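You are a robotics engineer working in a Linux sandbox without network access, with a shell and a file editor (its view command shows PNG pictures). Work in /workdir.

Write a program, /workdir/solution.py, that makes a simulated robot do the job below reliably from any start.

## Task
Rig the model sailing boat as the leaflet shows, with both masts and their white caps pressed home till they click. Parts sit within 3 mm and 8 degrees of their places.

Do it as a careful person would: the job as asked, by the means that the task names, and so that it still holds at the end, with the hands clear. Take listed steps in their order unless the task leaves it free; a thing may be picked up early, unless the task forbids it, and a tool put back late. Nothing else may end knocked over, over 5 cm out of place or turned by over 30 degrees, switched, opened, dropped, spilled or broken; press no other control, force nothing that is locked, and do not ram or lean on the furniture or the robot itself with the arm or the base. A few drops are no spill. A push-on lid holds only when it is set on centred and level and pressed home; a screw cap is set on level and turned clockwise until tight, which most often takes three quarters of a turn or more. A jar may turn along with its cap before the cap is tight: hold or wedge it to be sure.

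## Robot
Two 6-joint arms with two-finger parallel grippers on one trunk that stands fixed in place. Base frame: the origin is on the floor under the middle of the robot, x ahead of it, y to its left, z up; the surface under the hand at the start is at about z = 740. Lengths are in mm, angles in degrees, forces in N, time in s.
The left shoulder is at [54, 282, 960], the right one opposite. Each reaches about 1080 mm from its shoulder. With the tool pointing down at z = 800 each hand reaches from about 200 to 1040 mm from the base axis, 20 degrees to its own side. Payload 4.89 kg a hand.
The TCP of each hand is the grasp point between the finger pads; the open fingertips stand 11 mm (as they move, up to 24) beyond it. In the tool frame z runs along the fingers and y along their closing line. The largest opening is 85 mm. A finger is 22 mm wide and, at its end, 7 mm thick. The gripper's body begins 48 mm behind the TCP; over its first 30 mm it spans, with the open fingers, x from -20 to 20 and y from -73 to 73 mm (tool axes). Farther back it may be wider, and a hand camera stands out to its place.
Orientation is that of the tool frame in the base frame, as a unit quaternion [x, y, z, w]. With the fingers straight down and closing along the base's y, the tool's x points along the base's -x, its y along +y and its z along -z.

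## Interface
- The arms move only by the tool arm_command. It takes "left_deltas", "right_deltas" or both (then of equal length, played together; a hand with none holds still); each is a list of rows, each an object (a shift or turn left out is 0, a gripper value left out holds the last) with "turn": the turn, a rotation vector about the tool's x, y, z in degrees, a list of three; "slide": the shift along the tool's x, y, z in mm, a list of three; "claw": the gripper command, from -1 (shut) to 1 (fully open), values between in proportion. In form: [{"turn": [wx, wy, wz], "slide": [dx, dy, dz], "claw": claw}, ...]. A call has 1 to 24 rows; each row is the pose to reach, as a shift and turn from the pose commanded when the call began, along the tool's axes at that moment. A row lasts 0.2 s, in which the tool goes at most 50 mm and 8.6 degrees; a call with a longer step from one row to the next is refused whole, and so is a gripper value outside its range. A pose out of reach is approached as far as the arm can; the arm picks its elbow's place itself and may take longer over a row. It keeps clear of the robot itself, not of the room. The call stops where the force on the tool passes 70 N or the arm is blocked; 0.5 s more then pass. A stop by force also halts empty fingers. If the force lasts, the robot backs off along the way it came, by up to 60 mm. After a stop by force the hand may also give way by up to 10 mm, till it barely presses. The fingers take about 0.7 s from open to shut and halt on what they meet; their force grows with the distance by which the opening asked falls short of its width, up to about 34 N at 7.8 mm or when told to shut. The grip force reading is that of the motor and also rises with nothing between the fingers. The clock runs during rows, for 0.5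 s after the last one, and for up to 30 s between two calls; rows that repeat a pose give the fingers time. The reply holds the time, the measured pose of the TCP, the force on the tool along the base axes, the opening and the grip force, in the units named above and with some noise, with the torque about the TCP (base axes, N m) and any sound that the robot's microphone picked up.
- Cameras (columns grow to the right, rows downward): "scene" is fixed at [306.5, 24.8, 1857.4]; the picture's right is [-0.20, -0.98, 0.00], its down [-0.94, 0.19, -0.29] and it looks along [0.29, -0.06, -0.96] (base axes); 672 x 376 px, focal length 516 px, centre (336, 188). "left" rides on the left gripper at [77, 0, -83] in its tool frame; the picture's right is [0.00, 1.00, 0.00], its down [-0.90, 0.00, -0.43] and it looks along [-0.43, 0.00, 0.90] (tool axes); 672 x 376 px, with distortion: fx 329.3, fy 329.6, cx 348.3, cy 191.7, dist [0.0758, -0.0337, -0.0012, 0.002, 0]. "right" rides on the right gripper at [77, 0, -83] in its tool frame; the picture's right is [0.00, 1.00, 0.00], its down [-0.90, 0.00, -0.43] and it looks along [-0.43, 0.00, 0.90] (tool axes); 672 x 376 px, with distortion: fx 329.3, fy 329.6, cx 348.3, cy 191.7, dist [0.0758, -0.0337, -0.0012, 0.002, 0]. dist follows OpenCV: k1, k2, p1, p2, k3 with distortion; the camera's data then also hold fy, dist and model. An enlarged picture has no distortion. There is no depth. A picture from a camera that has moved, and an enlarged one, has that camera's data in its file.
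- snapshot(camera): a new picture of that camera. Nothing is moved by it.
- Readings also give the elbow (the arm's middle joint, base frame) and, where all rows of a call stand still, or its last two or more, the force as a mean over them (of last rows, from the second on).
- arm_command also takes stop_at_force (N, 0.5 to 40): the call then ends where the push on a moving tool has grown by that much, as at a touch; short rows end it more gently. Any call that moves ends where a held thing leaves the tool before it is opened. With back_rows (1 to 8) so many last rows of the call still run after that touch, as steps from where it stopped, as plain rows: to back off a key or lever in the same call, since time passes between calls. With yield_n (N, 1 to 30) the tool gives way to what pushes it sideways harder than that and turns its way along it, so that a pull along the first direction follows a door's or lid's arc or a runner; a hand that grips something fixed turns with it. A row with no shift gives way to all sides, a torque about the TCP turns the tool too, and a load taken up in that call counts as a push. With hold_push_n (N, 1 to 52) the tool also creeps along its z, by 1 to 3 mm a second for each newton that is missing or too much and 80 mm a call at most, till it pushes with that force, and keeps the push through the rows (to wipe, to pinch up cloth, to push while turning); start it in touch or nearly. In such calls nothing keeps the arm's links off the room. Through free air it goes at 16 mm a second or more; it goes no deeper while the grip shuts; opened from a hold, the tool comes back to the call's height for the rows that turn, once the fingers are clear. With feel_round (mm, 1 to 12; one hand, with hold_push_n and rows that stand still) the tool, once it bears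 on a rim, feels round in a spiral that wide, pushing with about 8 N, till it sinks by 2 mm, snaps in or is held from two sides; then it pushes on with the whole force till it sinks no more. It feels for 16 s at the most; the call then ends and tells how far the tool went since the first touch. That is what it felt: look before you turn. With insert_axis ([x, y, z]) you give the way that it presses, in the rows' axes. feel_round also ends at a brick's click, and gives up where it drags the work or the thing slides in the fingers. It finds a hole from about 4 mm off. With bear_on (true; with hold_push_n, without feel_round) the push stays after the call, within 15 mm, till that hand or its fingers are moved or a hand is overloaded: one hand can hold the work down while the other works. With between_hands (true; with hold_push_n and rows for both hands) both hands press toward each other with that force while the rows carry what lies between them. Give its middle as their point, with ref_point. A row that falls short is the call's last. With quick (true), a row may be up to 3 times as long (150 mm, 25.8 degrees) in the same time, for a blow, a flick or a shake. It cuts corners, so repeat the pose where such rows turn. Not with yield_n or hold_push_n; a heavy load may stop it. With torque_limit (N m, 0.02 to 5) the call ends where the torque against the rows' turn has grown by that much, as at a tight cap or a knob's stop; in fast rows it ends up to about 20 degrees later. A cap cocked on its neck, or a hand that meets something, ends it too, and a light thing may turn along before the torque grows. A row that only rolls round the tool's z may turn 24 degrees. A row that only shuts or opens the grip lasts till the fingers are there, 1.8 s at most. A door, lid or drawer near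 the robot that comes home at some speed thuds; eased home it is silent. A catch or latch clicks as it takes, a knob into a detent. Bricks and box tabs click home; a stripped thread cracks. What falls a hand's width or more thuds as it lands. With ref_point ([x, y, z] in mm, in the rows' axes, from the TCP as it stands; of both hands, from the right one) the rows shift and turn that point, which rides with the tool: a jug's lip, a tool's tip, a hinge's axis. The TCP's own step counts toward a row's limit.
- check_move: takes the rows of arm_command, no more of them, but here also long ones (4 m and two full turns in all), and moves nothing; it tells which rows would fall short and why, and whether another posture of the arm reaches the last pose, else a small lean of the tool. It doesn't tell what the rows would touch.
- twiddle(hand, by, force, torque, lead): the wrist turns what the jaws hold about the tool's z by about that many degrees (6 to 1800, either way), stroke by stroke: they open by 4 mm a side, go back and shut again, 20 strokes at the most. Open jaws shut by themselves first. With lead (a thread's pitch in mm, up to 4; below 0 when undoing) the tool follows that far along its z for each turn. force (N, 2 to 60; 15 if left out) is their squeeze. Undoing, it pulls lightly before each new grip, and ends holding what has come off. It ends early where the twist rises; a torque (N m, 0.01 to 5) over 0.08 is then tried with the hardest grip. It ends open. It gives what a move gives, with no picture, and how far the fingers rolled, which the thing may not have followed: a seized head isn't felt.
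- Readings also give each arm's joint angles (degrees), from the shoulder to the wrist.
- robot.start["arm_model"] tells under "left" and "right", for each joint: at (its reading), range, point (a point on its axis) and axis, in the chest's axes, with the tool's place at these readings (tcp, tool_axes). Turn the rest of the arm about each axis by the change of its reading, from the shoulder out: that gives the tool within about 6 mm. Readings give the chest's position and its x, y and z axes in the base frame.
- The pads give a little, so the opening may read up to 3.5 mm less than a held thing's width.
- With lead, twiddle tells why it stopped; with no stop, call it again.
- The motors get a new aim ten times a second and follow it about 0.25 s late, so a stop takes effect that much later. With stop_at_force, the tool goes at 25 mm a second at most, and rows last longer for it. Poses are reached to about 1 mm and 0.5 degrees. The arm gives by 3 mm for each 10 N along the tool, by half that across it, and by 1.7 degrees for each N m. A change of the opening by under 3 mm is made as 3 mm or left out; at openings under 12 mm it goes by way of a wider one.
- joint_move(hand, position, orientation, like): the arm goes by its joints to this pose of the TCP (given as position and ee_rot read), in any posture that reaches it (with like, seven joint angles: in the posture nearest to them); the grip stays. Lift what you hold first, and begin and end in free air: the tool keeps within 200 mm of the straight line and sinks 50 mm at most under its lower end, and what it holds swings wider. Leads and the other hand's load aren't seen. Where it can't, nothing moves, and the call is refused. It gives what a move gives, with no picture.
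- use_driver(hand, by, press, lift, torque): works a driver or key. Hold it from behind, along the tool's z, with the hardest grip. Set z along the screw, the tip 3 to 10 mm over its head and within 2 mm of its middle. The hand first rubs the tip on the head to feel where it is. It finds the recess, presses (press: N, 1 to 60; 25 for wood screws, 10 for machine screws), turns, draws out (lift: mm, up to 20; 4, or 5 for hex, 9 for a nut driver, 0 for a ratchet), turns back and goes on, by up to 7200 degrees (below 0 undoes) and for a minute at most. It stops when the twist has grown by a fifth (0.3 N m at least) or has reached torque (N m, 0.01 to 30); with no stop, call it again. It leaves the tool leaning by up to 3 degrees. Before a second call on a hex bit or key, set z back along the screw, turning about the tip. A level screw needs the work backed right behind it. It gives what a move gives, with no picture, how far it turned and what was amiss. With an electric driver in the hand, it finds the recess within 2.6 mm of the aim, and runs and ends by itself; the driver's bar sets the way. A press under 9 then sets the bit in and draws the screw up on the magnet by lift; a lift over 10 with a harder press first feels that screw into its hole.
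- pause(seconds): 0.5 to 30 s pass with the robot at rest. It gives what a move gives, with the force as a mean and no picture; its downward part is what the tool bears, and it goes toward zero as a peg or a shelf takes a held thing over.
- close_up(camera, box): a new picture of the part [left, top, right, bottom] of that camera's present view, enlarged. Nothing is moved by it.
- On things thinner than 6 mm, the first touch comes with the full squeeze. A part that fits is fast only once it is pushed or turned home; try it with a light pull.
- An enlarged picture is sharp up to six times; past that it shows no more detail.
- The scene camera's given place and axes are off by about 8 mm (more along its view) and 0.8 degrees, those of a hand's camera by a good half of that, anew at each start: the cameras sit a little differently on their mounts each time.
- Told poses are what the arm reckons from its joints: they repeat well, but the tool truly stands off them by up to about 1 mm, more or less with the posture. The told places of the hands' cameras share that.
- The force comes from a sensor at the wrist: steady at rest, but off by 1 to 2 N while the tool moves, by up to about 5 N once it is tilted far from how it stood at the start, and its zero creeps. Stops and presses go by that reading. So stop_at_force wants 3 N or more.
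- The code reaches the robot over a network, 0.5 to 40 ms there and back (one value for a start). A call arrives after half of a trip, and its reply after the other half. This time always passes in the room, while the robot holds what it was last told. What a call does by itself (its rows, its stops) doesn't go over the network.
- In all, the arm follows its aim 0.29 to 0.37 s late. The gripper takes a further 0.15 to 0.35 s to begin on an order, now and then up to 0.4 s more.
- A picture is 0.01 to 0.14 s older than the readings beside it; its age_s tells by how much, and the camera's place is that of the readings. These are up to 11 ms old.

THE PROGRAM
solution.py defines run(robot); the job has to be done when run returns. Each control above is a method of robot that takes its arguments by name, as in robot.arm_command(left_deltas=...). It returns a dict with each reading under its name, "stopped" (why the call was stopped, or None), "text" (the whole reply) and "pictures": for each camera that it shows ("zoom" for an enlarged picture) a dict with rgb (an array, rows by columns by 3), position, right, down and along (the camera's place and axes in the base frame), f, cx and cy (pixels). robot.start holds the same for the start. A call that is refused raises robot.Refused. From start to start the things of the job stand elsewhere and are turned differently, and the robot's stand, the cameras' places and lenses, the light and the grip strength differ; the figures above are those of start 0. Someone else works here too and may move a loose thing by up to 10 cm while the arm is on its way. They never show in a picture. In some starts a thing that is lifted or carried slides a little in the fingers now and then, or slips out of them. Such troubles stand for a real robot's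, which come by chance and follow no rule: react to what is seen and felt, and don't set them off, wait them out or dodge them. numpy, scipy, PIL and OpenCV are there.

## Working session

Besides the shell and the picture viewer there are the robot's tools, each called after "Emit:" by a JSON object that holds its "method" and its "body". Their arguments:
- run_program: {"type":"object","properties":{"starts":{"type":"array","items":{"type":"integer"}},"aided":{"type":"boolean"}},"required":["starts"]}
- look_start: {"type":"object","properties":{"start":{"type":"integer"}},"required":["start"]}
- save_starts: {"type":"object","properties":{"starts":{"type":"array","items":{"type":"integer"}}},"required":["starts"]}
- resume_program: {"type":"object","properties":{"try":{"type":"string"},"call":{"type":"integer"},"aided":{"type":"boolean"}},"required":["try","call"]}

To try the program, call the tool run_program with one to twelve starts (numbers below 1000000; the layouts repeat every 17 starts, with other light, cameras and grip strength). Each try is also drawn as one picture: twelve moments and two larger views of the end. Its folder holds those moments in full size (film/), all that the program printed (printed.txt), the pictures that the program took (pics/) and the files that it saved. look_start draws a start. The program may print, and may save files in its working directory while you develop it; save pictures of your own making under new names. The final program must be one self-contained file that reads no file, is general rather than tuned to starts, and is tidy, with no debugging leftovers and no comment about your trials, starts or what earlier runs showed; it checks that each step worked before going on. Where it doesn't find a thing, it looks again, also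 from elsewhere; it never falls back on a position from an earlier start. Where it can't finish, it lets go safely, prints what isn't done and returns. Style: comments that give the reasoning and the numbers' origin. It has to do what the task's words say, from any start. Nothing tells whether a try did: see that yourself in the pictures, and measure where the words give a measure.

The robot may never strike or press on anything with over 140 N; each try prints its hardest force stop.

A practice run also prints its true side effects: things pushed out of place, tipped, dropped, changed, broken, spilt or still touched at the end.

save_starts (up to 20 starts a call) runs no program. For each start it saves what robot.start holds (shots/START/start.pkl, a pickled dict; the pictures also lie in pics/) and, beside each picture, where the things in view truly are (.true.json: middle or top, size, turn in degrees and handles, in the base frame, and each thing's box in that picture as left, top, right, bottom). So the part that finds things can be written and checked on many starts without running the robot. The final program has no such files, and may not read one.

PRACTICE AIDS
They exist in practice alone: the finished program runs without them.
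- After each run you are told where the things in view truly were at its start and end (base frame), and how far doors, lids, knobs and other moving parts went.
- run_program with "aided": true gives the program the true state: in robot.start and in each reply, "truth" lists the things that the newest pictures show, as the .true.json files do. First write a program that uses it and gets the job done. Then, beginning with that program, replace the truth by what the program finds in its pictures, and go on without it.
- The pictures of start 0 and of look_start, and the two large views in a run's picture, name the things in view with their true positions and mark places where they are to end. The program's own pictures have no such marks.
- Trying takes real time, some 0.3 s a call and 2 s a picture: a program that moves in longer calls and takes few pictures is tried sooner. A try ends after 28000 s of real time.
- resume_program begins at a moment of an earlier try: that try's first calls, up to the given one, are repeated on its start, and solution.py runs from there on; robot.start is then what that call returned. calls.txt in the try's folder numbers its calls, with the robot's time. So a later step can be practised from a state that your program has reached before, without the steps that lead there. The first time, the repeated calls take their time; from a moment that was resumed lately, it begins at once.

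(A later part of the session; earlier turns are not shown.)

View /tmp/m.png

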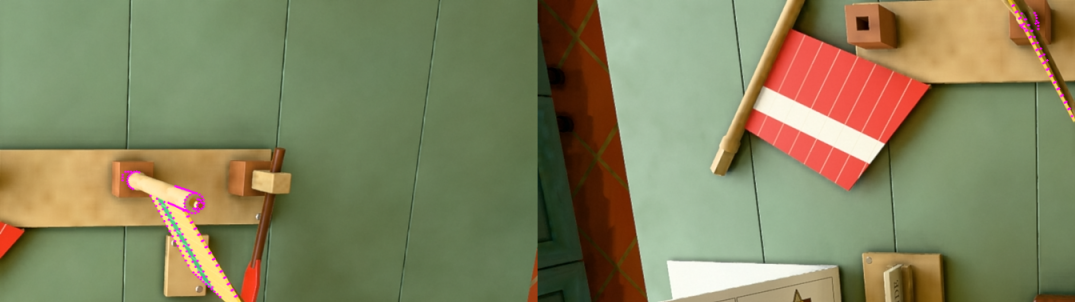

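```bash
cd /workdir && wc -l src/*.py && cat src/a_geometry.py src/b_models.py
```

```text
   112 src/a_geometry.py
   448 src/b_models.py
   337 src/c_vision.py
   155 src/d_arm.py
   262 src/e_scene.py
   279 src/f_looking.py
   253 src/g_planning.py
   227 src/h_handling.py
   248 src/i_job.py
  2321 total
"""Rig the model sailing boat as its leaflet shows.

The program holds a measured 3-D model of the hull, of the fixtures the kit lies on and of every
part.  It finds them by fitting these models to the hand cameras' pictures, plans each pick and
place against the same models, lines a held part up with its place in one picture that shows both,
lowers it by feel and looks again to see that it sits.  Lengths are in mm, angles in degrees.
"""
import collections
import contextlib
import functools
import heapq
import itertools
import re

import cv2
import numpy as np
from scipy.optimize import least_squares
from scipy.spatial import cKDTree
from scipy.spatial.transform import Rotation

X, Y, Z = np.eye(3)
TABLE = 740.0                           # height of the table top, from the task
DOWN = np.diag([-1.0, 1.0, -1.0])       # tool axes with the fingers straight down
RANDOM = np.random.default_rng(0)


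class Trouble(Exception):
    """A step did not work out; the caller looks again and tries anew."""


class HemmedIn(Trouble):
    """A part lies where no hand can get at it."""


# ---------------------------------------------------------------------------- geometry

def norm(v):
    return np.linalg.norm(v, axis=-1)


def unit(v):
    v = np.asarray(v, float)
    return v / np.maximum(norm(v), 1e-9)[..., None]


def turn(vector):
    """Rotation matrix (or a stack of them) of a rotation vector."""
    return Rotation.from_rotvec(np.asarray(vector, float), degrees=True).as_matrix()


def turn_of(R):
    return Rotation.from_matrix(R).as_rotvec(degrees=True)


def round_about(axis, step):
    return turn(np.arange(0, 360, step)[:, None] * axis)


def pose(p=(0, 0, 0), R=np.eye(3)):
    """4 x 4 pose (or a stack of them) from a position and axes."""
    p, R = np.asarray(p, float), np.asarray(R, float)
    T = np.zeros(np.broadcast_shapes(p.shape[:-1], R.shape[:-2]) + (4, 4))
    T[..., :3, :3], T[..., :3, 3], T[..., 3, 3] = R, p, 1
    return T


def nudge(twist):
    """Pose of a shift and a rotation vector, six numbers in all."""
    return pose(twist[:3], turn(twist[3:]))


def twist_of(T):
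    return np.concatenate([T[:3, 3], turn_of(T[:3, :3])])


def spot(x, y, z, yaw=0.0):
    return pose((x, y, z), turn(yaw * Z))


def inverse(T):
    return np.linalg.inv(T)


def apply(T, points):
    """Points (n x 3) carried by a pose, or by each of a stack of poses."""
    return np.asarray(points, float) @ np.swapaxes(T[..., :3, :3], -1, -2) + T[..., None, :3, 3]


def shifted(T, by):
    return pose(T[..., :3, 3] + by, T[..., :3, :3])


def axes_along(z):
    """Some right-handed axes whose third is z."""
    z = unit(z)
    x = unit(np.cross(Y if abs(z[1]) < 0.9 else X, z))
    return np.column_stack([x, np.cross(z, x), z])


def swing(a, b):
    """Rotation vector of the shortest turn that takes direction a to direction b."""
    axis = np.cross(a, b)
    return unit(axis) * np.degrees(np.arctan2(norm(axis), np.sum(a * b, -1)))[..., None]


def angle(a, b):
    return np.degrees(np.arccos(np.clip(np.sum(unit(a) * unit(b), -1), -1, 1)))


def steps(a, b, size):
    """Evenly spaced values from a to b, both included, at most size apart."""
    return np.linspace(a, b, int(np.ceil(np.linalg.norm(np.subtract(b, a)) / size - 1e-9)) + 1)


# ---------------------------------------------------------------------------- models
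# All sizes below were measured in enlarged hand-camera pictures of the kit and the gripper.

class Solids:
    """Boxes and cylinders (axis along their z), for telling what hides or touches what."""

    def __init__(self, frames=(), halves=(), rounds=()):
        self.frames = np.array(frames, float).reshape(-1, 4, 4)
        self.halves = np.array(halves, float).reshape(-1, 3)
        self.rounds = np.array(rounds, bool)

    def __add__(self, other):
        return Solids(np.concatenate([self.frames, other.frames]),
                      np.concatenate([self.halves, other.halves]),
                      np.concatenate([self.rounds, other.rounds]))

    def __getitem__(self, keep):
        return Solids(self.frames[keep], self.halves[keep], self.rounds[keep])

    def at(self, T):
        return Solids(T @ self.frames, self.halves, self.rounds)

    def local(self, points):
        return (points[None] - self.frames[:, None, :3, 3]) @ self.frames[:, :3, :3]

    def corners(self):
        signs = np.array(list(itertools.product((-1, 1), repeat=3)))
        return apply(self.frames, signs * self.halves[:, None])

    def gap(self, points, limit):
        """Least distance from a solid to a point, below zero inside it, and at most limit."""
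        if not len(points):
            return limit
        corners = self.corners()
        near = self[((corners.min(1) < points.max(0) + limit) & (corners.max(1) > points.min(0) - limit)).all(1)]
        q, r = near.local(points), near.rounds
        d = abs(q) - near.halves[:, None]
        d[r, :, 0] = np.hypot(q[r, :, 0], q[r, :, 1]) - near.halves[r, :1]
        d[r, :, 1] = -1e3
        d = d[d.max(-1) < limit]
        return (norm(np.maximum(d, 0)) + np.minimum(d.max(-1), 0)).min(initial=limit)

    def hide(self, points, eye):
        """Which of the points one of the solids hides from the eye."""
        if not len(points):
            return np.zeros(0, bool)
        way = eye - points.mean(0)
        centres = self.frames[:, :3, 3] - points.mean(0)
        aside = norm(centres - np.clip(centres @ way / (way @ way), 0, 1)[:, None] * way)
        near = self[aside < norm(self.halves) + norm(points - points.mean(0)).max()]
        o = near.local(points)
        v = near.local(eye[None]) - o
        v[abs(v) < 1e-9] = 1e-9
        h = np.maximum(near.halves - 0.35, 0.05)[:, None]   # so a solid doesn't hide its own edges
        a, b = (-h - o) / v, (h - o) / v
        enter, leave = np.minimum(a, b).max(-1), np.maximum(a, b).min(-1)
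        r = near.rounds
        A, B = (v[r, :, :2] ** 2).sum(-1), (o[r, :, :2] * v[r, :, :2]).sum(-1)
        root = np.sqrt(np.maximum(B * B - A * ((o[r, :, :2] ** 2).sum(-1) - h[r, :, 0] ** 2), 0))
        enter[r], leave[r] = np.maximum(enter[r], (-B - root) / A), np.minimum(leave[r], (root - B) / A)
        return (np.minimum(leave, 1) > np.maximum(enter, 0) + 1e-6).any(0)


class Model:
    """A rigid thing as solids, edge samples for fitting, and colour probes for searching."""

    def __init__(self, spacing, ups=(Z,)):
        self.spacing = spacing          # between edge samples, and between skin points
        self.ups = np.array(ups)        # the directions that point up when it is at rest
        self.solids = Solids()
        self.edges = np.zeros((0, 13))  # point, tangent, radius and sides, as trace takes them
        self.probes = {}                # colour name -> points that show it, the main colour first
        self.skin = np.zeros((0, 3))    # points on the surface

    def trace(self, points, tangents, radius=0.0, sides=(0 * Z, 0 * Z)):
        """Add edge samples.  With a signed radius they lie on a rod's axis and stand for its outline.

        sides are the normals of the two faces at an edge so soft that it shows only as an outline.
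        """
        rows = np.column_stack([points, np.broadcast_to(unit(tangents), np.shape(points)),
                                np.tile(np.append(radius, sides), (len(points), 1))])
        self.edges = np.vstack([self.edges, rows])

    def line(self, a, b, radius=0.0):
        a, b = np.asarray(a, float), np.asarray(b, float)
        n = max(3, round(norm(b - a) / self.spacing))
        for r in {radius, -radius}:
            self.trace(a + np.linspace(0, 1, n + 2)[1:-1, None] * (b - a), b - a, r)

    def path(self, points):
            self.line(a, b)

    def rim(self, centre, length, width):
        signs = np.array([(1, 1, 0), (-1, 1, 0), (-1, -1, 0), (1, -1, 0), (1, 1, 0)])
        self.path(centre + signs * (length / 2, width / 2, 0))

    def circle(self, centre, radius, axis=Z):
        a = np.linspace(0, 2 * np.pi, max(8, round(2.8 * np.pi * radius / self.spacing)), endpoint=False)
        u, v, _ = axes_along(axis).T
        cos, sin = np.cos(a)[:, None], np.sin(a)[:, None]
        self.trace(centre + radius * (cos * u + sin * v), cos * v - sin * u)

    def box(self, centre, size, R=np.eye(3), edges="all"):
        """edges: "all", "upper" (it stands on something) or None."""
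        T, half = pose(centre, R), np.array(size) / 2
        self.solids += Solids([T], [half], [False])
        for k, i, j in itertools.product(range(3), (-1, 1), (-1, 1)):
            a, b = np.roll([1, i, j], k) * half, np.roll([-1, i, j], k) * half
            if edges == "all" or edges == "upper" and max(a[2], b[2]) > 0:
                self.line(*apply(T, [a, b]))
        grid = np.stack(np.meshgrid(*[steps(-h, h, self.spacing * 1.4) for h in half]), -1).reshape(-1, 3)
        self.skin = np.vstack([self.skin, apply(T, grid[(abs(grid) > half - 1e-6).any(1)])])

    def socket(self, top, depth, outer, inner):
        """A block with an oblong hole; top is the middle of its mouth."""
        top, outer, inner = np.array(top, float), np.array(outer), np.array(inner)
        for side in (1, -1):
            x, y = side * (outer + inner) / 4
            self.box(top + (x, 0, -depth / 2), ((outer - inner)[0] / 2, outer[1], depth), edges=None)
            self.box(top + (0, y, -depth / 2), (inner[0], (outer - inner)[1] / 2, depth), edges=None)
            for x in (outer[0] / 2, -outer[0] / 2):
                self.line(top + (x, side * outer[1] / 2, 0), top + (x, side * outer[1] / 2, -depth))
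        self.rim(top, *outer)
        self.rim(top, *inner)

    def rod(self, a, b, radius, outline=True):
        a, b = np.asarray(a, float), np.asarray(b, float)
        R = axes_along(b - a)
        self.solids += Solids([pose((a + b) / 2, R)], [(radius, radius, norm(b - a) / 2)], [True])
        if outline:
            self.line(a, b, radius)
        around = np.linspace(0, 2 * np.pi, max(6, round(2 * radius)), endpoint=False)
        ring = radius * np.column_stack([np.cos(around), np.sin(around)]) @ R[:, :2].T
        hoops = (steps(a, b, self.spacing)[:, None] + ring).reshape(-1, 3)
        self.skin = np.vstack([self.skin, hoops, a + ring[::2] / 2, b + ring[::2] / 2])

    def link(self, a, b, depth, width):
        """A bar from a to b, both in a plane x = const or y = const; depth is across that plane."""
        a, b = np.asarray(a, float), np.asarray(b, float)
        across = X if a[0] == b[0] else Y
        R = np.column_stack([across, np.cross(unit(b - a), across), unit(b - a)])
        self.box((a + b) / 2, (depth, width, norm(b - a)), R, None)

    def paint(self, colour, points):
        self.probes[colour] = np.vstack([self.probes.get(colour, np.zeros((0, 3))), points])

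    def marks(self):
        """The model's outermost points."""
        return self.skin[np.unique(np.argmax(self.skin @ COMPASS.T, 0))]

    def middle(self):
        return (self.skin.min(0) + self.skin.max(0)) / 2

    def radius(self):
        return norm(self.marks - self.middle).max()

    def arms(self):
        """How far a typical edge lies from each axis through the middle."""
        squares = np.mean((self.edges[:, :3] - self.middle) ** 2, 0)
        return np.sqrt(squares.sum() - squares)

    def sketch(self):
        """A hundred or so of the edge samples, and which of them show from each COMPASS direction."""
        edges = RANDOM.permutation(self.edges)[:int(50 + self.radius / 2)]
        eyes = self.middle + 500 * COMPASS
        return edges, np.array([showing(edges, eye) & ~self.solids.hide(outline(edges, np.eye(4), eye)[0], eye) for eye in eyes])


def patch(xs, ys, zs):
    return np.array(list(itertools.product(xs, ys, zs)), float)


COMPASS = unit([v for v in patch(*[range(-2, 3)] * 3) if abs(v).max() == 2])   # 98 directions all round


# The hull's axes: origin on the table under the middle of its keel, x to the bow, y to port.
GUNWALE = 85.0
STATION = {"orange": -205.0, "green": 65.0, "yellow": 150.0}    # the thwarts, with the steps below
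PIN_SPREAD = {"orange": 30.4, "green": 41.3, "yellow": 26.75}   # their pins, off the centre line
POLE_X = 30.0 - 32.0 * np.arange(6)                             # the poles' pins, from forward
RING_X = (-165.0, 108.0)
SLOT_Y, SLOT_FLOOR = -67.2, 20.0
SOLE, STAND = 63.0, 18.0                                        # floor of the hull, top of its stand


def half_beam(x):
    """Middle of the 8 mm wide gunwale."""
    return np.polyval(BEAM, x / 100)


BEAM = np.polyfit(np.array([-239, -179, -119, -59, 1, 61, 121, 181, 229]) / 100,
                  [23.75, 34.72, 42.03, 45.64, 45.68, 41.77, 32.92, 18.65, 2.9], 6)


def hull_model():
    m = Model(3.5)

    def pin(x, y, top, radius):
        m.rod((x, y, GUNWALE), (x, y, top - 1), radius)
        m.circle((x, y, top - 0.4 * radius), radius)
        m.skin = np.vstack([m.skin, (x, y, top)])

    x, joints = steps(-235, 205, 6), steps(-242, 226, 20)
    for side in (1, -1):
        slope = side * (half_beam(x + 0.5) - half_beam(x - 0.5))
        for off in (4.04, -4.04):
            m.trace(np.column_stack([x, side * (half_beam(x) + off), GUNWALE + 0 * x]),
                    np.column_stack([1 + 0 * x, slope, 0 * x]))
        for a, b in itertools.pairwise([np.array([j, side * half_beam(j), GUNWALE - 13]) for j in joints]):
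            along = unit(b - a)
            m.box((a + b) / 2, (norm(b - a), 7.4, 26), np.column_stack([along, np.cross(Z, along), Z]), None)
        for name, station in STATION.items():
            pin(station, side * PIN_SPREAD[name], 97.1, 3)
        for guide in POLE_X + side * 8.8:
            pin(guide, half_beam(guide), 97, 2)
    for a, b in itertools.pairwise(joints[::2]):
        m.box(((a + b) / 2, 0, SOLE - 10), (b - a, 2 * half_beam((a + b) / 2), 20), edges=None)
    m.box((-239, 0, 70), (6, 46, 30), edges=None)               # transom
    m.box((236, 0, 78), (14, 6, 44), edges=None)                # stem post
    for station in POLE_X:
        pin(station, -half_beam(station), 101.1, 3)
    for station in STATION.values():
        m.socket((station, 0, 72), 10, (21.8, 21.8), (11.8, 11.8))
    for station in RING_X:
        m.circle((station, 0, 71), 14.8)
        m.circle((station, 0, 71), 11.65)
        for R in round_about(Z, 30):
            m.box((station, 0, 67) + 13.2 * R[:, 0], (2.4, 6.6, 8), R, None)
    m.socket((0, SLOT_Y, 28.8), 10.8, (126, 18), (111.8, 7.3))
    m.spacing = 8
    m.box((0, -5.2, 8.7), (339, 149.6, 17.4), edges="upper")
    x = steps(-220, 200, 20)
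    for side in (1, 0, -1):
        m.paint("wood", np.column_stack([x, side * half_beam(x) * 0.7, 75 + 0 * x]))
    m.paint("dark", patch(steps(-155, 155, 30), (-68, 58), [STAND]))
    m.paint("table", np.vstack([patch((-290, 280), (-30, 0, 30), [0]), patch((-210, 215), (-75, 75), [0]),
                                patch(steps(-150, 150, 50), (-105, 100), [0])]))
    return m


# The fixtures' axes: origin on the table under the middle of the tray, x toward the leaflet.
# Tray, pole rack and mast holder are screwed down, and the leaflet's easel stands behind them.
MAST_SOCKETS = ((5, -410), (-135, -410))
OAR_SOCKET = (-245, -410)
SOCKET_TOP, RAIL_TOP, PLATE_TOP = 40.0, 18.0, 8.0
BOARD_REST = (0, -140)
TABLE_X, TABLE_Y = (-560, 300), (-588, 620)


def fixtures_model():
    m = Model(6)
    for x, y, length, width in ((0, 0, 80, 410), (-45, 345, 130, 200), (-123, -400, 294, 70), (-194, -325, 40, 60)):
        m.box((x, y, 3.8), (length, width, 7.6), edges="upper")
        m.paint("wood", patch(x + steps(-0.4 * length, 0.4 * length, 45), y + steps(-0.4 * width, 0.4 * width, 45), [8]))
    m.spacing = 3
    for x, y, length, width in ((17, 120, 8, 150), (-17, 120, 8, 150), (-95, 345, 8, 192), (0, 345, 8, 192),
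                                (7, -140, 6.4, 108), (-7, -140, 6.4, 108)):
        m.box((x, y, 13), (length, width, 10), edges="upper")
    for x, y in MAST_SOCKETS + (OAR_SOCKET,):
        m.socket((x, y, SOCKET_TOP), 32, (30, 30), (11, 11))
    m.paint("table", np.vstack([patch([-62], steps(-190, 200, 40), [0]), patch((-135, 45), steps(260, 440, 45), [0]),
                                patch(steps(-100, 20, 40), (225, 470), [0]), patch(steps(-250, 0, 50), [-465], [0]),
                                patch(steps(-140, 20, 40), (-335, -240), [0])]))
    return m


def easel_model():
    """The leaflet, an A3 sheet, leans back on a foot plate about opposite the tray; the fixtures' axes."""
    m = Model(8)
    sheet = pose((77, 0, 4), turn(-60 * Y))
    m.path(apply(sheet, [(300, -210, 0), (0, -210, 0), (0, 210, 0), (300, 210, 0)]))
    m.box(apply(sheet, [(156, 0, -5)])[0], (312, 424, 10), sheet[:3, :3], None)
    m.box((175, 0, 3), (190, 420, 6), edges=None)
    m.paint("table", patch(steps(90, 210, 30), (-222, 222), [0]))
    return m


def neighbour_model():
    """The next table adjoins the mast holder's end, with its own easel and toy; it is left alone."""
    m = Model(14)
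    m.box((-130, -654, 140), (860, 100, 280), edges=None)
    return m


def keg_model():
    m = Model(2, (Z, X))
    m.rod(-13 * Z, 13 * Z, 11)
    m.rod(-18 * Z, 18 * Z, 9.5, outline=False)
    for side in (Z, -Z):
        m.circle(18 * side, 9.5)
        m.circle(8.7 * side, 11.1)      # the black hoops
        m.circle(12.2 * side, 11.1)
    m.paint("brown", np.vstack([patch((-6, 0, 6), (-6, 0, 6), (-16, 0, 16))]))
    return m


def cap_model():
    """Origin in the middle of the open underside; the top is a blunt cone."""
    m = Model(1.5, (Z, X))
    m.rod(0 * Z, 14 * Z, 9)
    m.rod(12 * Z, 18.4 * Z, 4.3, outline=False)
    m.circle(0.2 * Z, 8.9)
    m.circle(0 * Z, 3.3)
    shoulder, top = np.array([8.9, 0, 14.2]), np.array([4.3, 0, 18.4])
    cone = unit(np.cross(Y, top - shoulder))
    for R in round_about(Z, 8):
        m.trace([R @ shoulder], R @ Y, sides=(R @ X, R @ cone))
        m.trace([R @ top], R @ Y, sides=(Z, R @ cone))
        m.trace(steps(shoulder, top, 1.5)[1:-1] @ R.T, R @ (top - shoulder), sides=R @ turn([4 * Z, -4 * Z]) @ cone)
    m.paint("white", np.vstack([patch((-5, 0, 5), (-5, 0, 5), (4, 11)), patch((-2, 0, 2), (-2, 0, 2), [17])]))
    return m


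def board_model():
    m = Model(2.5, (Z, Y, -Y))
    m.box((0, 0, 0), (110, 6, 32))
    m.paint("pale", patch(steps(-50, 50, 12), [0], (-2, 15)))
    return m


def thwart_model(colour):
    m = Model(2.5)
    spread = PIN_SPREAD[colour]
    m.box((0, 0, 0), (25.9, 2 * spread + 15.9, 6.8))
    for z in (3.4, -3.4):
        m.rim((0, 0, z), 11.2, 11.2)
        for y in (spread, -spread):
            m.circle((0, y, z), 3.68)
    m.paint(colour, patch((-10, 10), steps(-spread - 5, spread + 5, 10), [0]))
    return m


def pole_model():
    """Origin in the eye, y along the shaft."""
    m = Model(2.5)
    m.rod(-5.5 * Z, 5.5 * Z, 9)
    for z in (5.5, -5.5):
        m.circle(z * Z, 9)
        m.circle(z * Z, 3.68)
    m.rod(130 * Y, 148 * Y, 5.5)
    m.circle(130 * Y, 5.5, Y)
    m.circle(148 * Y, 5.5, Y)
    m.spacing = 4
    m.rod(9 * Y, 130 * Y, 5.35)
    m.paint("brown", np.vstack([patch((-2, 2), steps(12, 126, 12), [0]), patch((-6, 6), (-3, 3), [3])]))
    m.paint("white", patch((-2, 2), (134, 139, 144), [0]))
    return m


PEG, PEG_WIDTH = 28.0, 10.0             # the square foot of the masts and of the oar's post


def oar_model():
    """Origin under the post's shoulder, the blade toward -x."""
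    m = Model(2.5, (Z, Y, -Y))
    m.box((0, 0, 18), (15.7, 15.7, 36))
    m.box((0, 0, -PEG / 2), (PEG_WIDTH, PEG_WIDTH, PEG))
    loom = pose(22.2 * Z, turn(-13 * Y))
    m.rod(*apply(loom, [28 * X, -80 * X]), 4)
    m.circle(apply(loom, [28 * X])[0], 4, loom[:3, 0])
    m.box(apply(loom, [-108 * X])[0], (44, 2.6, 22), loom[:3, :3], None)
    outline = np.array([(-70, 0, 4), (-92, 0, 12), (-130, 0, 11), (-130, 0, -11), (-92, 0, -12), (-70, 0, -4)])
    for y in (1.3, -1.3):
        m.path(apply(loom, outline + y * Y))
    m.paint("red", apply(loom, patch(steps(-126, -90, 9), [0], (-7, 0, 7))))
    m.paint("wood", patch((-4, 4), (-4, 4), (6, 32)))
    m.paint("dark", apply(loom, patch(list(steps(-66, -14, 9)) + [14, 24], [0], [0])))
    return m


SAIL_TURN = 210.0                       # from the bow to the sails, set by the masts' square feet
MAST_TOP = {"red": 165.0, "yellow": 135.5}      # shoulder to masthead; a 10 mm brass peg follows


def mast_model(colour):
    """Origin under the collar, z up the mast, x along the sail."""
    top = MAST_TOP[colour]
    tack, clew, peak, throat, stripe = {
        "red": ((6, 28), (124.8, 34), (145.2, 161.1), (6, 133.4), (49.4, 73.6, 67.4, 91.4)),
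        "yellow": ((6, 28.5), (81.9, 34.4), (95.2, 131.8), (6, 104.3), (45.3, 63.9, 59.2, 77.6))}[colour]
    m = Model(3, (Y, -Y))
    m.box((0, 0, -PEG / 2), (PEG_WIDTH, PEG_WIDTH, PEG), turn(-SAIL_TURN * Z))
    m.rod(0 * Z, 11 * Z, 7.5)
    m.circle(0 * Z, 7.5)
    m.rod(13 * Z, top * Z, 6)
    m.circle(top * Z, 6)
    m.rod(top * Z, (top + 9.5) * Z, 2.9)
    m.circle((top + 10) * Z, 2)
    tack, clew, peak, throat = corners = np.insert(np.array([tack, clew, peak, throat]), 1, 0, axis=1)
    m.rod((6, 3, 52), peak + 3 * Y, 2, outline=False)           # the sprit
    for t in steps(0.05, 0.95, 0.075):                          # the cloth, strip by strip
        m.link(tack + t * (throat - tack), clew + t * (peak - clew), 1.0, 0.085 * (throat - tack)[2])
    m.spacing = 5
    for y in (0.5, -0.5):
        m.path(corners + y * Y)
        for z0, z1 in (stripe[0::2], stripe[1::2]):
            m.line((6, y, z0), (clew[0] + (peak - clew)[0] * (z1 - clew[2]) / (peak - clew)[2], y, z1))
    for s in steps(0.08, 0.94, 0.17):
        foot, head = tack + s * (clew - tack), throat + s * (peak - throat)
        x = 6 + s * (clew[0] - 6)
        z = (1 - s) * np.mean(stripe[:2]) + s * np.mean(stripe[2:])
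        if colour == "yellow":      # its stripe is the one colour that nothing else has
            m.paint("teal", patch([x], [0], (z - 5, z + 5)))
        m.paint(colour, foot + np.array([0.07, 0.66, 0.8, 0.94])[:, None] * (head - foot))
        if colour == "red":
            m.paint("white", patch([x], [0], (z - 5, z + 5)))
    m.paint("wood", patch([0], [0], steps(-22, top - 4, 14)))
    return m


def fingertip(opening):
    """How far the fingertips stand beyond the TCP; they swing on 57 mm links."""
    return np.sqrt(57.0 ** 2 - (opening / 2 - 4.9) ** 2) - 33.1


CAMERA = pose((77, 0, -83), np.column_stack([Y, turn(-25.5 * Y) @ -X, turn(-25.5 * Y) @ Z]))


@functools.cache
def gripper_model(opening):
    """The gripper in its tool axes; the two pads come first."""
    m = Model(6)
    h, tip = opening / 2, fingertip(opening)
    for s in (1, -1):
        m.box((0, s * (h + 3.3), tip - 18.75), (22, 6.6, 37.5), edges=None)
    for s in (1, -1):
        m.box((0, s * (h + 10), tip - 24), (15, 7, 36), edges=None)
        m.box((0, s * (h + 8), tip - 47), (27, 14, 16), edges=None)
        m.link((0, s * (h + 13), tip - 43), (0, s * (h + 26), tip - 50.5), 27, 8)
        knuckle = (0, s * (56 + 0.1 * opening), -62 - 0.33 * opening)
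        m.link((0, s * (h + 21), tip - 52), knuckle, 27, 20)
        m.link((0, s * (h + 8), tip - 54), (0, s * 13, -80), 38, 14)
        m.link((0, s * 20, -84), np.add(knuckle, (0, 6 * s, -2)), 20, 20)
    m.box((0, 0, -60), (40, 52, 24), edges=None)
    m.box((0, 0, -86), (40, 82, 32), edges=None)
    m.rod(-99 * Z, -290 * Z, 39, outline=False)
    m.box((-45, 0, -102), (26, 30, 42), edges=None)             # cable plug
    m.box((83, 0, -100), (46, 38, 42), edges=None)              # camera, with room for its mount to vary
    m.link((36, 0, -124), (70, 0, -108), 16, 14)
    return m
```

```bash
cd /workdir && cat src/c_vision.py
```

```text
# ---------------------------------------------------------------------------- vision

# Hue, saturation and brightness (against the table's) of each material, from shade to glare.
COLOURS = {
    "table": ((55, 170), (0.08, 0.90), (0.3, 3.0)),
    "wood": ((34, 46), (0.25, 1.00), (0.45, 3.0)),
    "pale": ((30, 52), (0.20, 0.55), (1.15, 4.0)),
    "dark": ((8, 30), (0.45, 1.00), (0.1, 0.9)),
    "brown": ((21, 32), (0.55, 1.00), (0.45, 1.4)),
    "white": ((-90, 62), (0.00, 0.27), (1.0, 4.0)),
    "red": ((-15, 14), (0.35, 1.00), (0.7, 4.0)),
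    "yellow": ((39, 52), (0.75, 1.00), (1.0, 4.0)),
    "green": ((84, 125), (0.70, 1.00), (0.3, 2.0)),
    "teal": ((132, 165), (0.55, 1.00), (0.4, 3.0)),
    "orange": ((22, 31), (0.88, 1.00), (0.8, 3.0)),
}
NOWHERE = np.zeros((0, 3))


def within(values, limits, soft):
    """1 between the limits, falling to 0 at the given distance outside them."""
    return np.clip(np.minimum(values - limits[0], limits[1] - values) / soft + 1, 0, 1)


def sample(image, uv):
    """Bilinear samples at pixel places (a x b x 2); zero outside the picture."""
    return cv2.remap(image, uv.astype(np.float32), None, cv2.INTER_LINEAR)


class View:
    """An enlarged (so undistorted) picture of a hand camera."""

    def __init__(self, picture, arm, other_arm=Solids()):
        self.arm, self.told, self.tool = arm, told_camera(picture), arm.tool
        self.rgb, self.f = np.asarray(picture["rgb"], np.uint8), picture["f"]
        self.centre = np.array([picture["cx"], picture["cy"]]) - 0.5    # to whole pixels' middles
        self.size = np.array(self.rgb.shape[1::-1])
        self.gripper = gripper_model(round(arm.opening)).solids[:-2].at(arm.tool) + other_arm     # but not the camera itself
        self.gripper.halves = self.gripper.halves + 1.2
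        self.layers = {}

    @property
    def camera(self):
        return shifted(self.told @ self.arm.camera_error, self.arm.bias)

    @property
    def eye(self):
        return self.camera[:3, 3]

    def project(self, points):
        camera = self.camera
        q = (points - camera[:3, 3]) @ camera[:3, :3]
        depth = np.maximum(q[..., 2], 1.0)
        return q[..., :2] * (self.f / depth)[..., None] + self.centre, depth

    def rays(self, uv):
        return np.column_stack([(uv - self.centre) / self.f, np.ones(len(uv))]) @ self.camera[:3, :3].T

    def inside(self, uv, margin=4):
        return ((uv > margin) & (uv < self.size - margin)).all(-1)

    def smooth(self):
        """The picture on a square-root scale, so that edges in the shade count like lit ones."""
        if "smooth" not in self.layers:
            self.layers["smooth"] = cv2.GaussianBlur(np.sqrt(self.rgb.astype(np.float32) + 8) * 20, (0, 0), 0.8)
        return self.layers["smooth"]

    def layer(self, name, level):
        """A colour's likeness, or the edges' directions, blurred and shrunk by 2 ** level (1 or more)."""
        if (name, level) not in self.layers:
            if level > 1:
                found = cv2.pyrDown(self.layer(name, level - 1)) * (1.6 if name == "edges" else 1)
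            else:
                found = self.edge_field() if name == "edges" else self.likeness(name)
            self.layers[name, level] = found
        return self.layers[name, level]

    def likeness(self, colour):
        hue, saturation, value = cv2.split(cv2.cvtColor(cv2.pyrDown(self.rgb).astype(np.float32), cv2.COLOR_RGB2HSV))
        hue[hue > 270] -= 360
        hue[saturation < 0.09] = 40     # the hue of a grey is noise; the light is warm
        table = (hue > 62) & (hue < 170)
        value /= np.percentile(value[table], 70) if table.mean() > 0.05 else np.median(value) + 1
        hues, saturations, values = COLOURS[colour]
        return (within(hue, hues, 5) * within(saturation, saturations, 0.15) * within(value, values, 0.3)).astype(np.float32)

    def edge_field(self):
        """Thin edges as vectors at twice their normal's angle, so that dark-light and light-dark agree."""
        gx, gy = (cv2.Sobel(self.smooth(), -1, *d, scale=1 / 8) for d in ((1, 0), (0, 1)))
        field = np.dstack([(gx * gx - gy * gy).sum(2), 2 * (gx * gy).sum(2)])
        power = norm(field) + 1e-6
        normal = np.arctan2(field[..., 1], field[..., 0]) / 2
        step = np.dstack([np.cos(normal), np.sin(normal)])
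        grid = np.indices(self.size, np.float32).T
        crest = (power >= sample(power, grid + step)) & (power > sample(power, grid - step))
        return cv2.GaussianBlur(cv2.pyrDown(field * (4 * crest / (power + 40))[..., None]).astype(np.float32), (0, 0), 0.6)

    def look_up(self, name, uv, blur):
        level = int(np.clip(round(np.log2(blur)), 1, 4))
        return sample(self.layer(name, level), uv / 2 ** level)

    def snap(self, uv, normals, reach):
        """The edge nearest to each pixel place along its normal: offset (px) and a weight of 0 to 1."""
        s = np.arange(-int(2 * reach) - 3, int(2 * reach) + 4)
        line, aside = uv[:, None] + s[:, None] * normals[:, None], normals[:, None, ::-1] * (1, -1)
        left, middle, right = (sample(self.smooth(), line + k * aside) for k in (-1.2, 0, 1.2))
        profile = (left + middle + right) / 3
        slope, skew = norm(profile[:, 2:] - profile[:, :-2]) / 2, norm(right - left)[:, 2:-2] / 2.4
        before, at, after, s = slope[:, :-2], slope[:, 1:-1], slope[:, 2:], s[2:-2]
        # A crest counts if it is stronger than the grain and runs within 35 degrees of the model's edge.
        weight = ((at >= before) & (at > after) & (at > 2.5) & (skew < 0.7 * at)) * at / (at + 8)
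        best = np.arange(len(uv)), np.argmax(weight * np.exp(-0.5 * (s / reach) ** 2), 1)
        bend = np.minimum(before[best] - 2 * at[best] + after[best], -1e-6)
        return s[best[1]] + np.clip((before[best] - after[best]) / (2 * bend), -0.5, 0.5), weight[best]


def outline(edges, T, eye):
    """Edge samples in the base frame with their tangents, as seen from the eye; T may be a stack."""
    points, tangents = apply(T, edges[:, :3]), edges[:, 3:6] @ np.swapaxes(T[..., :3, :3], -1, -2)
    return points + edges[:, 6:7] * unit(np.cross(tangents, points - eye)), tangents


def showing(edges, eye):
    """All sharp edges, and the soft ones of which just one face looks at the eye (given in the model's axes)."""
    return np.sum(edges[:, 7:].reshape(-1, 2, 3) * (eye - edges[:, None, :3]), -1).prod(1) <= 0


def in_sight(model, T, view, others):
    points, tangents = outline(model.edges, T, view.eye)
    seen = (view.inside(view.project(points)[0]) & (angle(tangents, points - view.eye) % 160 > 20)
            & showing(model.edges, apply(inverse(T), [view.eye])))
    for solids in (view.gripper, model.solids.at(T), others):
        seen[seen] = ~solids.hide(points[seen], view.eye)
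    return seen


Fit = collections.namedtuple("Fit", "pose support seen weight")


def refine(model, T, views, others=Solids(), trust=(6, 6, 6, 10, 10, 10), about=None, expected=None,
           reach=(2.5, 1.5, 1, 0.6, 0.4)):
    """Pull a model's edges onto the pictures' edges by robust least squares.

    trust is how far the expected pose (or T) may be off (mm, degrees) along and round the axes of the
    frame about.  The Fit gives the share of the edges in sight that were met, how many samples were in
    sight, and the inverse covariance of the pose's shift and turn in that frame.
    """
    about = pose(apply(T, model.middle[None])[0]) if about is None else about
    moved = np.zeros(6) if expected is None else twist_of(inverse(about) @ T @ inverse(expected) @ about)
    prior, sight = np.diag(1 / np.square(np.array(trust, float))), {}
    for stage, span in enumerate(reach):
        weight, pull, met, count = prior.copy(), -prior @ moved, 0.0, 0
        for view in views:
            if stage in (0, 2):
                sight[view] = model.edges[in_sight(model, T, view, others)]
            if len(sight[view]) < 4:
                continue
            points, tangents = outline(sight[view], T, view.eye)
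            uv, depth = view.project(points)
            normals = unit(view.project(points + 0.1 * tangents)[0] - uv)[:, ::-1] * (-1, 1)
            pixel = depth.mean() / view.f
            offset, strength = view.snap(uv, normals, max(1.2, span / pixel))
            error = offset * depth / view.f
            # How the edge moves along its normal for each millimetre that the point moves.
            slope = np.column_stack([normals, -np.sum(normals * (uv - view.centre), 1) / view.f])
            slope = slope @ view.camera[:3, :3].T @ about[:3, :3]
            J = np.hstack([slope, np.radians(np.cross(apply(inverse(about), points), slope))])
            w = strength / (1 + (error / max(0.6 * span, pixel)) ** 2) ** 2 / (0.1 + pixel ** 2)
            weight += J.T @ (J * w[:, None])
            pull += J.T @ (w * error)
            met += np.sum((strength > 0) * np.exp(-0.5 * (error / (0.25 + 0.7 * pixel)) ** 2))
            count += len(error)
        step = np.linalg.solve(weight, pull)
        moved += step
        T = about @ nudge(step) @ inverse(about) @ T
    return Fit(T, met / (count + 8), count, weight)


def polish(model, T, views, others, trust, about=None, expected=None, tries=10):
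    """The best refinement from several starts: shading lines leave false fits a millimetre from the true one."""
    about = pose(apply(T, model.middle[None])[0]) if about is None else about
    expected = T if expected is None else expected
    fits = [refine(model, T, views, others, trust, about, expected)]
    for twist in RANDOM.normal(size=(tries, 6)) * trust * np.linspace(0, 0.8, tries)[:, None]:
        start = about @ nudge(twist) @ inverse(about) @ (expected if len(fits) % 2 else fits[0].pose)
        fits.append(refine(model, start, views, others, trust, about, expected, (1.2, 0.8, 0.5, 0.4)))
    return max(fits, key=lambda fit: fit.support + 0.01 * (fit is fits[0]))


def tint(model, T, views, others):
    """How well the model's main colour shows where it should; edges alone can be borrowed from other things."""
    colour, probes = next(iter(model.probes.items()))
    points, found = apply(T, probes), []
    for view in views:
        uv = view.project(points)[0]
        seen = view.inside(uv) & ~(others + view.gripper).hide(points, view.eye)
        found += list(view.look_up(colour, uv[None], 2)[0, seen])
    return np.percentile(found, 75) if len(found) > 3 else 1.0


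def rate(model, poses, masks, blur):
    """How well each of many poses agrees with the masked views, blurred by so many millimetres."""
    sums, counts = np.zeros((2, len(poses))), np.zeros((2, len(poses)))
    middles = apply(poses, model.middle[None])[:, 0]
    edges, facing = model.sketch
    for view, mask in masks.items():
        uv, depth = view.project(middles)
        near = view.inside(uv, -0.7 * model.radius * view.f / depth[:, None]) & (depth > 30)
        if not near.any():
            continue
        T, pixels = poses[near], blur * view.f / np.median(depth[near])
        for colour, probes in model.probes.items():
            uv, depth = view.project(apply(T, probes))
            reach, worth = np.moveaxis(sample(mask, uv / 4), -1, 0)
            ok = reach > depth - 14
            sums[0, near] += (ok * worth * view.look_up(colour, uv, pixels)).sum(1)
            counts[0, near] += ok.sum(1)
        way = np.einsum("ni,nij->nj", view.eye - middles[near], T[:, :3, :3])
        points, tangents = outline(edges, T, view.eye)
        uv, depth = view.project(points)
        dx, dy = np.moveaxis(unit(view.project(points + 0.5 * tangents)[0] - uv), -1, 0)
        ok = (sample(mask, uv / 4)[..., 0] > depth - 14) & facing[np.argmax(way @ COMPASS.T, 1)]
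        field = view.look_up("edges", uv, pixels)
        sums[1, near] += (ok * np.clip(field[..., 0] * (dy * dy - dx * dx) - field[..., 1] * 2 * dx * dy, -0.2, 0.8)).sum(1)
        counts[1, near] += ok.sum(1)
    # A pose of which little is in sight earns little, and one that sinks into the table is marked down.
    means = sums / (counts + [[0.3 * sum(map(len, model.probes.values()))], [0.2 * len(edges)]])
    return means[0] + 2 * means[1] - 0.03 * np.maximum(TABLE - 15 * (len(masks) == 1) - 2 - apply(poses, model.marks)[..., 2].min(1), 0)


def clutter(view, points):
    """Quarter-size picture of how far off the given surface points, or the fingers, end the view."""
    reach = np.full(view.size[::-1] // 4 + 1, 5e3, np.float32)
    uv, depth = view.project(points)
    ok = view.inside(uv, 0)
    if ok.any():
        np.minimum.at(reach, tuple(np.round(uv[ok] / 4).astype(int).T[::-1]), depth[ok])
        gap = int(np.clip(2 * view.f / np.median(depth[ok]), 2, 16)) | 1
        reach = cv2.morphologyEx(reach, cv2.MORPH_OPEN, np.ones((gap, gap), np.uint8))     # closes the gaps
    for corners in view.gripper[:12].corners():
        cv2.fillConvexPoly(reach, cv2.convexHull((view.project(corners)[0] / 4).astype(np.int32)), 0.0)
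    return reach


def masks_for(views, fixed=NOWHERE, loose=NOWHERE):
    """For each view: how far it reaches, and what a colour counts for where a known thing explains it."""
    masks = {}
    for view in views:
        taken = clutter(view, loose)
        worth = np.where(cv2.erode(taken, np.ones((2, 2), np.uint8)) < 5e3, 0.4, 1).astype(np.float32)
        masks[view] = np.dstack([np.minimum(taken, clutter(view, fixed)), worth])
    return masks


def distinct(model, poses, scores, count, apart):
    """Indices of the best poses, leaving out those that put the model about where a better one does."""
    order, kept = np.argsort(-scores)[:3000], []
    marks = apply(poses[order], model.marks)
    while len(order) and len(kept) < count:
        kept.append(order[0])
        far = norm(marks - marks[0]).mean(1) > apart
        order, marks = order[far], marks[far]
    return kept


def search(model, seeds, masks, start=6.0, keep=40, free=(1, 1, 1, 1, 1, 1)):
    """Improve rough poses by random trial at ever less blur; free scales the shifts and turns tried."""
    scores = np.concatenate([rate(model, part, masks, start) for part in np.array_split(seeds, len(seeds) // 2000 + 1)])
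    poses = seeds[distinct(model, seeds, scores, keep, start)]
    for stage, blur in enumerate(np.geomspace(start, 1.2, 14)):
        twists = RANDOM.normal(size=(len(poses), 40, 6)) * RANDOM.random((len(poses), 40, 1)) * free * 1.3 * blur
        twists[..., 3:] *= np.degrees(1 / model.arms)
        twists[:, 0] = 0
        nudges = pose(twists[..., :3], turn(twists[..., 3:].reshape(-1, 3)).reshape(-1, 40, 3, 3))
        trials = poses[:, None] @ pose(model.middle) @ nudges @ pose(-model.middle)
        scores = rate(model, trials.reshape(-1, 4, 4), masks, blur).reshape(-1, 40)
        best = trials[np.arange(len(poses)), scores.argmax(1)]
        poses = best[distinct(model, best, scores.max(1), max(5, int(keep * 0.9 ** stage)), blur)]
    return poses


def guesses(model, masks, count):
    """Random poses, resting or leaning, that put the model's main colour on a pixel of that colour."""
    colour, probes = next(iter(model.probes.items()))
    eyes, rays, weights = [], [], []
    for view, mask in masks.items():
        likeness = view.layer(colour, 2)
        rows, columns = np.nonzero(likeness > 0.3)
        rays.append(view.rays(4.0 * np.column_stack([columns, rows])))
        eyes.append(np.tile(view.eye, (len(rows), 1)))
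        weights.append((likeness[rows, columns] * mask[rows, columns, 1]) ** 2 / view.f ** 2 * (view.eye[2] - TABLE) ** 2)
    eyes, rays, weights = np.vstack(eyes), np.vstack(rays), np.concatenate(weights)
    if not len(weights):
        return np.zeros((0, 4, 4))
    chosen = RANDOM.choice(len(weights), count, p=weights / weights.sum())
    ups = RANDOM.choice(model.ups, count) + RANDOM.normal(size=(count, 3)) * RANDOM.choice([0.02, 0.4], (count, 1))
    R = turn(RANDOM.uniform(0, 360, (count, 1)) * Z) @ turn(swing(unit(ups), Z))
    probe = np.einsum("nij,nj->ni", R, RANDOM.choice(probes, count))
    # Most things lie on the table or on a plate; a dropped one may be up on the hull.
    floor = TABLE + RANDOM.choice([0, 0, 0, 8, 18, 100], count) * RANDOM.uniform(0.4, 1, count)
    height = floor - (R[:, 2] @ model.marks.T).min(1) + probe[:, 2]
    along = (height - eyes[chosen, 2]) / rays[chosen, 2]
    return pose(eyes[chosen] + along[:, None] * rays[chosen] - probe, R)


def calibrate(arm, model, T, views):
    """Correct a hand camera's told place so that views from all round agree on a thing standing at T."""
    about = pose(apply(T, model.middle[None])[0])
    for reach in ((3, 2, 1, 0.6), (1, 0.6, 0.4)):
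        fits = []
        for view in views:
            firsts = [T]
            if reach[0] > 1:        # the told place may be 15 mm off, more than edges can be paired across
                seeds = shifted(T, patch(*[steps(-15, 15, 2.5)] * 3))
                firsts = search(model, seeds, masks_for([view]), start=2.5, keep=12, free=(1, 1, 2, 0, 0, 1))
            fit = max((refine(model, first, [view], trust=(8, 8, 8, 1.5, 1.5, 1.5), about=about, reach=reach)
                       for first in firsts), key=lambda fit: fit.support)
            # The arm's own errors add some 0.4 mm and 0.08 degrees to each view.
            spread = inverse(fit.weight) + np.diag(np.repeat([0.4, 0.08], 3) ** 2)
            if fit.support > 0.55:
                fits.append((view.camera, fit.pose, np.linalg.cholesky(inverse(spread)).T))
        if len(fits) < 3:
            raise Trouble(f"the {arm.side} camera could not be calibrated")

        def misfit(x):
            true = about @ nudge(x[6:]) @ inverse(about) @ T
            rows = [weight @ twist_of(inverse(about) @ camera @ nudge(x[:6]) @ inverse(camera) @ seen @ inverse(true) @ about)
                    for camera, seen, weight in fits]
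            level = [(true[2, 3] - TABLE) / 1.0, true[0, 2] / 0.003, true[1, 2] / 0.003]
            return np.concatenate(rows + [level, twist_of(arm.camera_error @ nudge(x[:6])) / np.repeat([6, 0.6], 3)])

        x = least_squares(misfit, np.zeros(12), loss="soft_l1", f_scale=2).x
        arm.camera_error = arm.camera_error @ nudge(x[:6])
        T = about @ nudge(x[6:]) @ inverse(about) @ T
    return T
```

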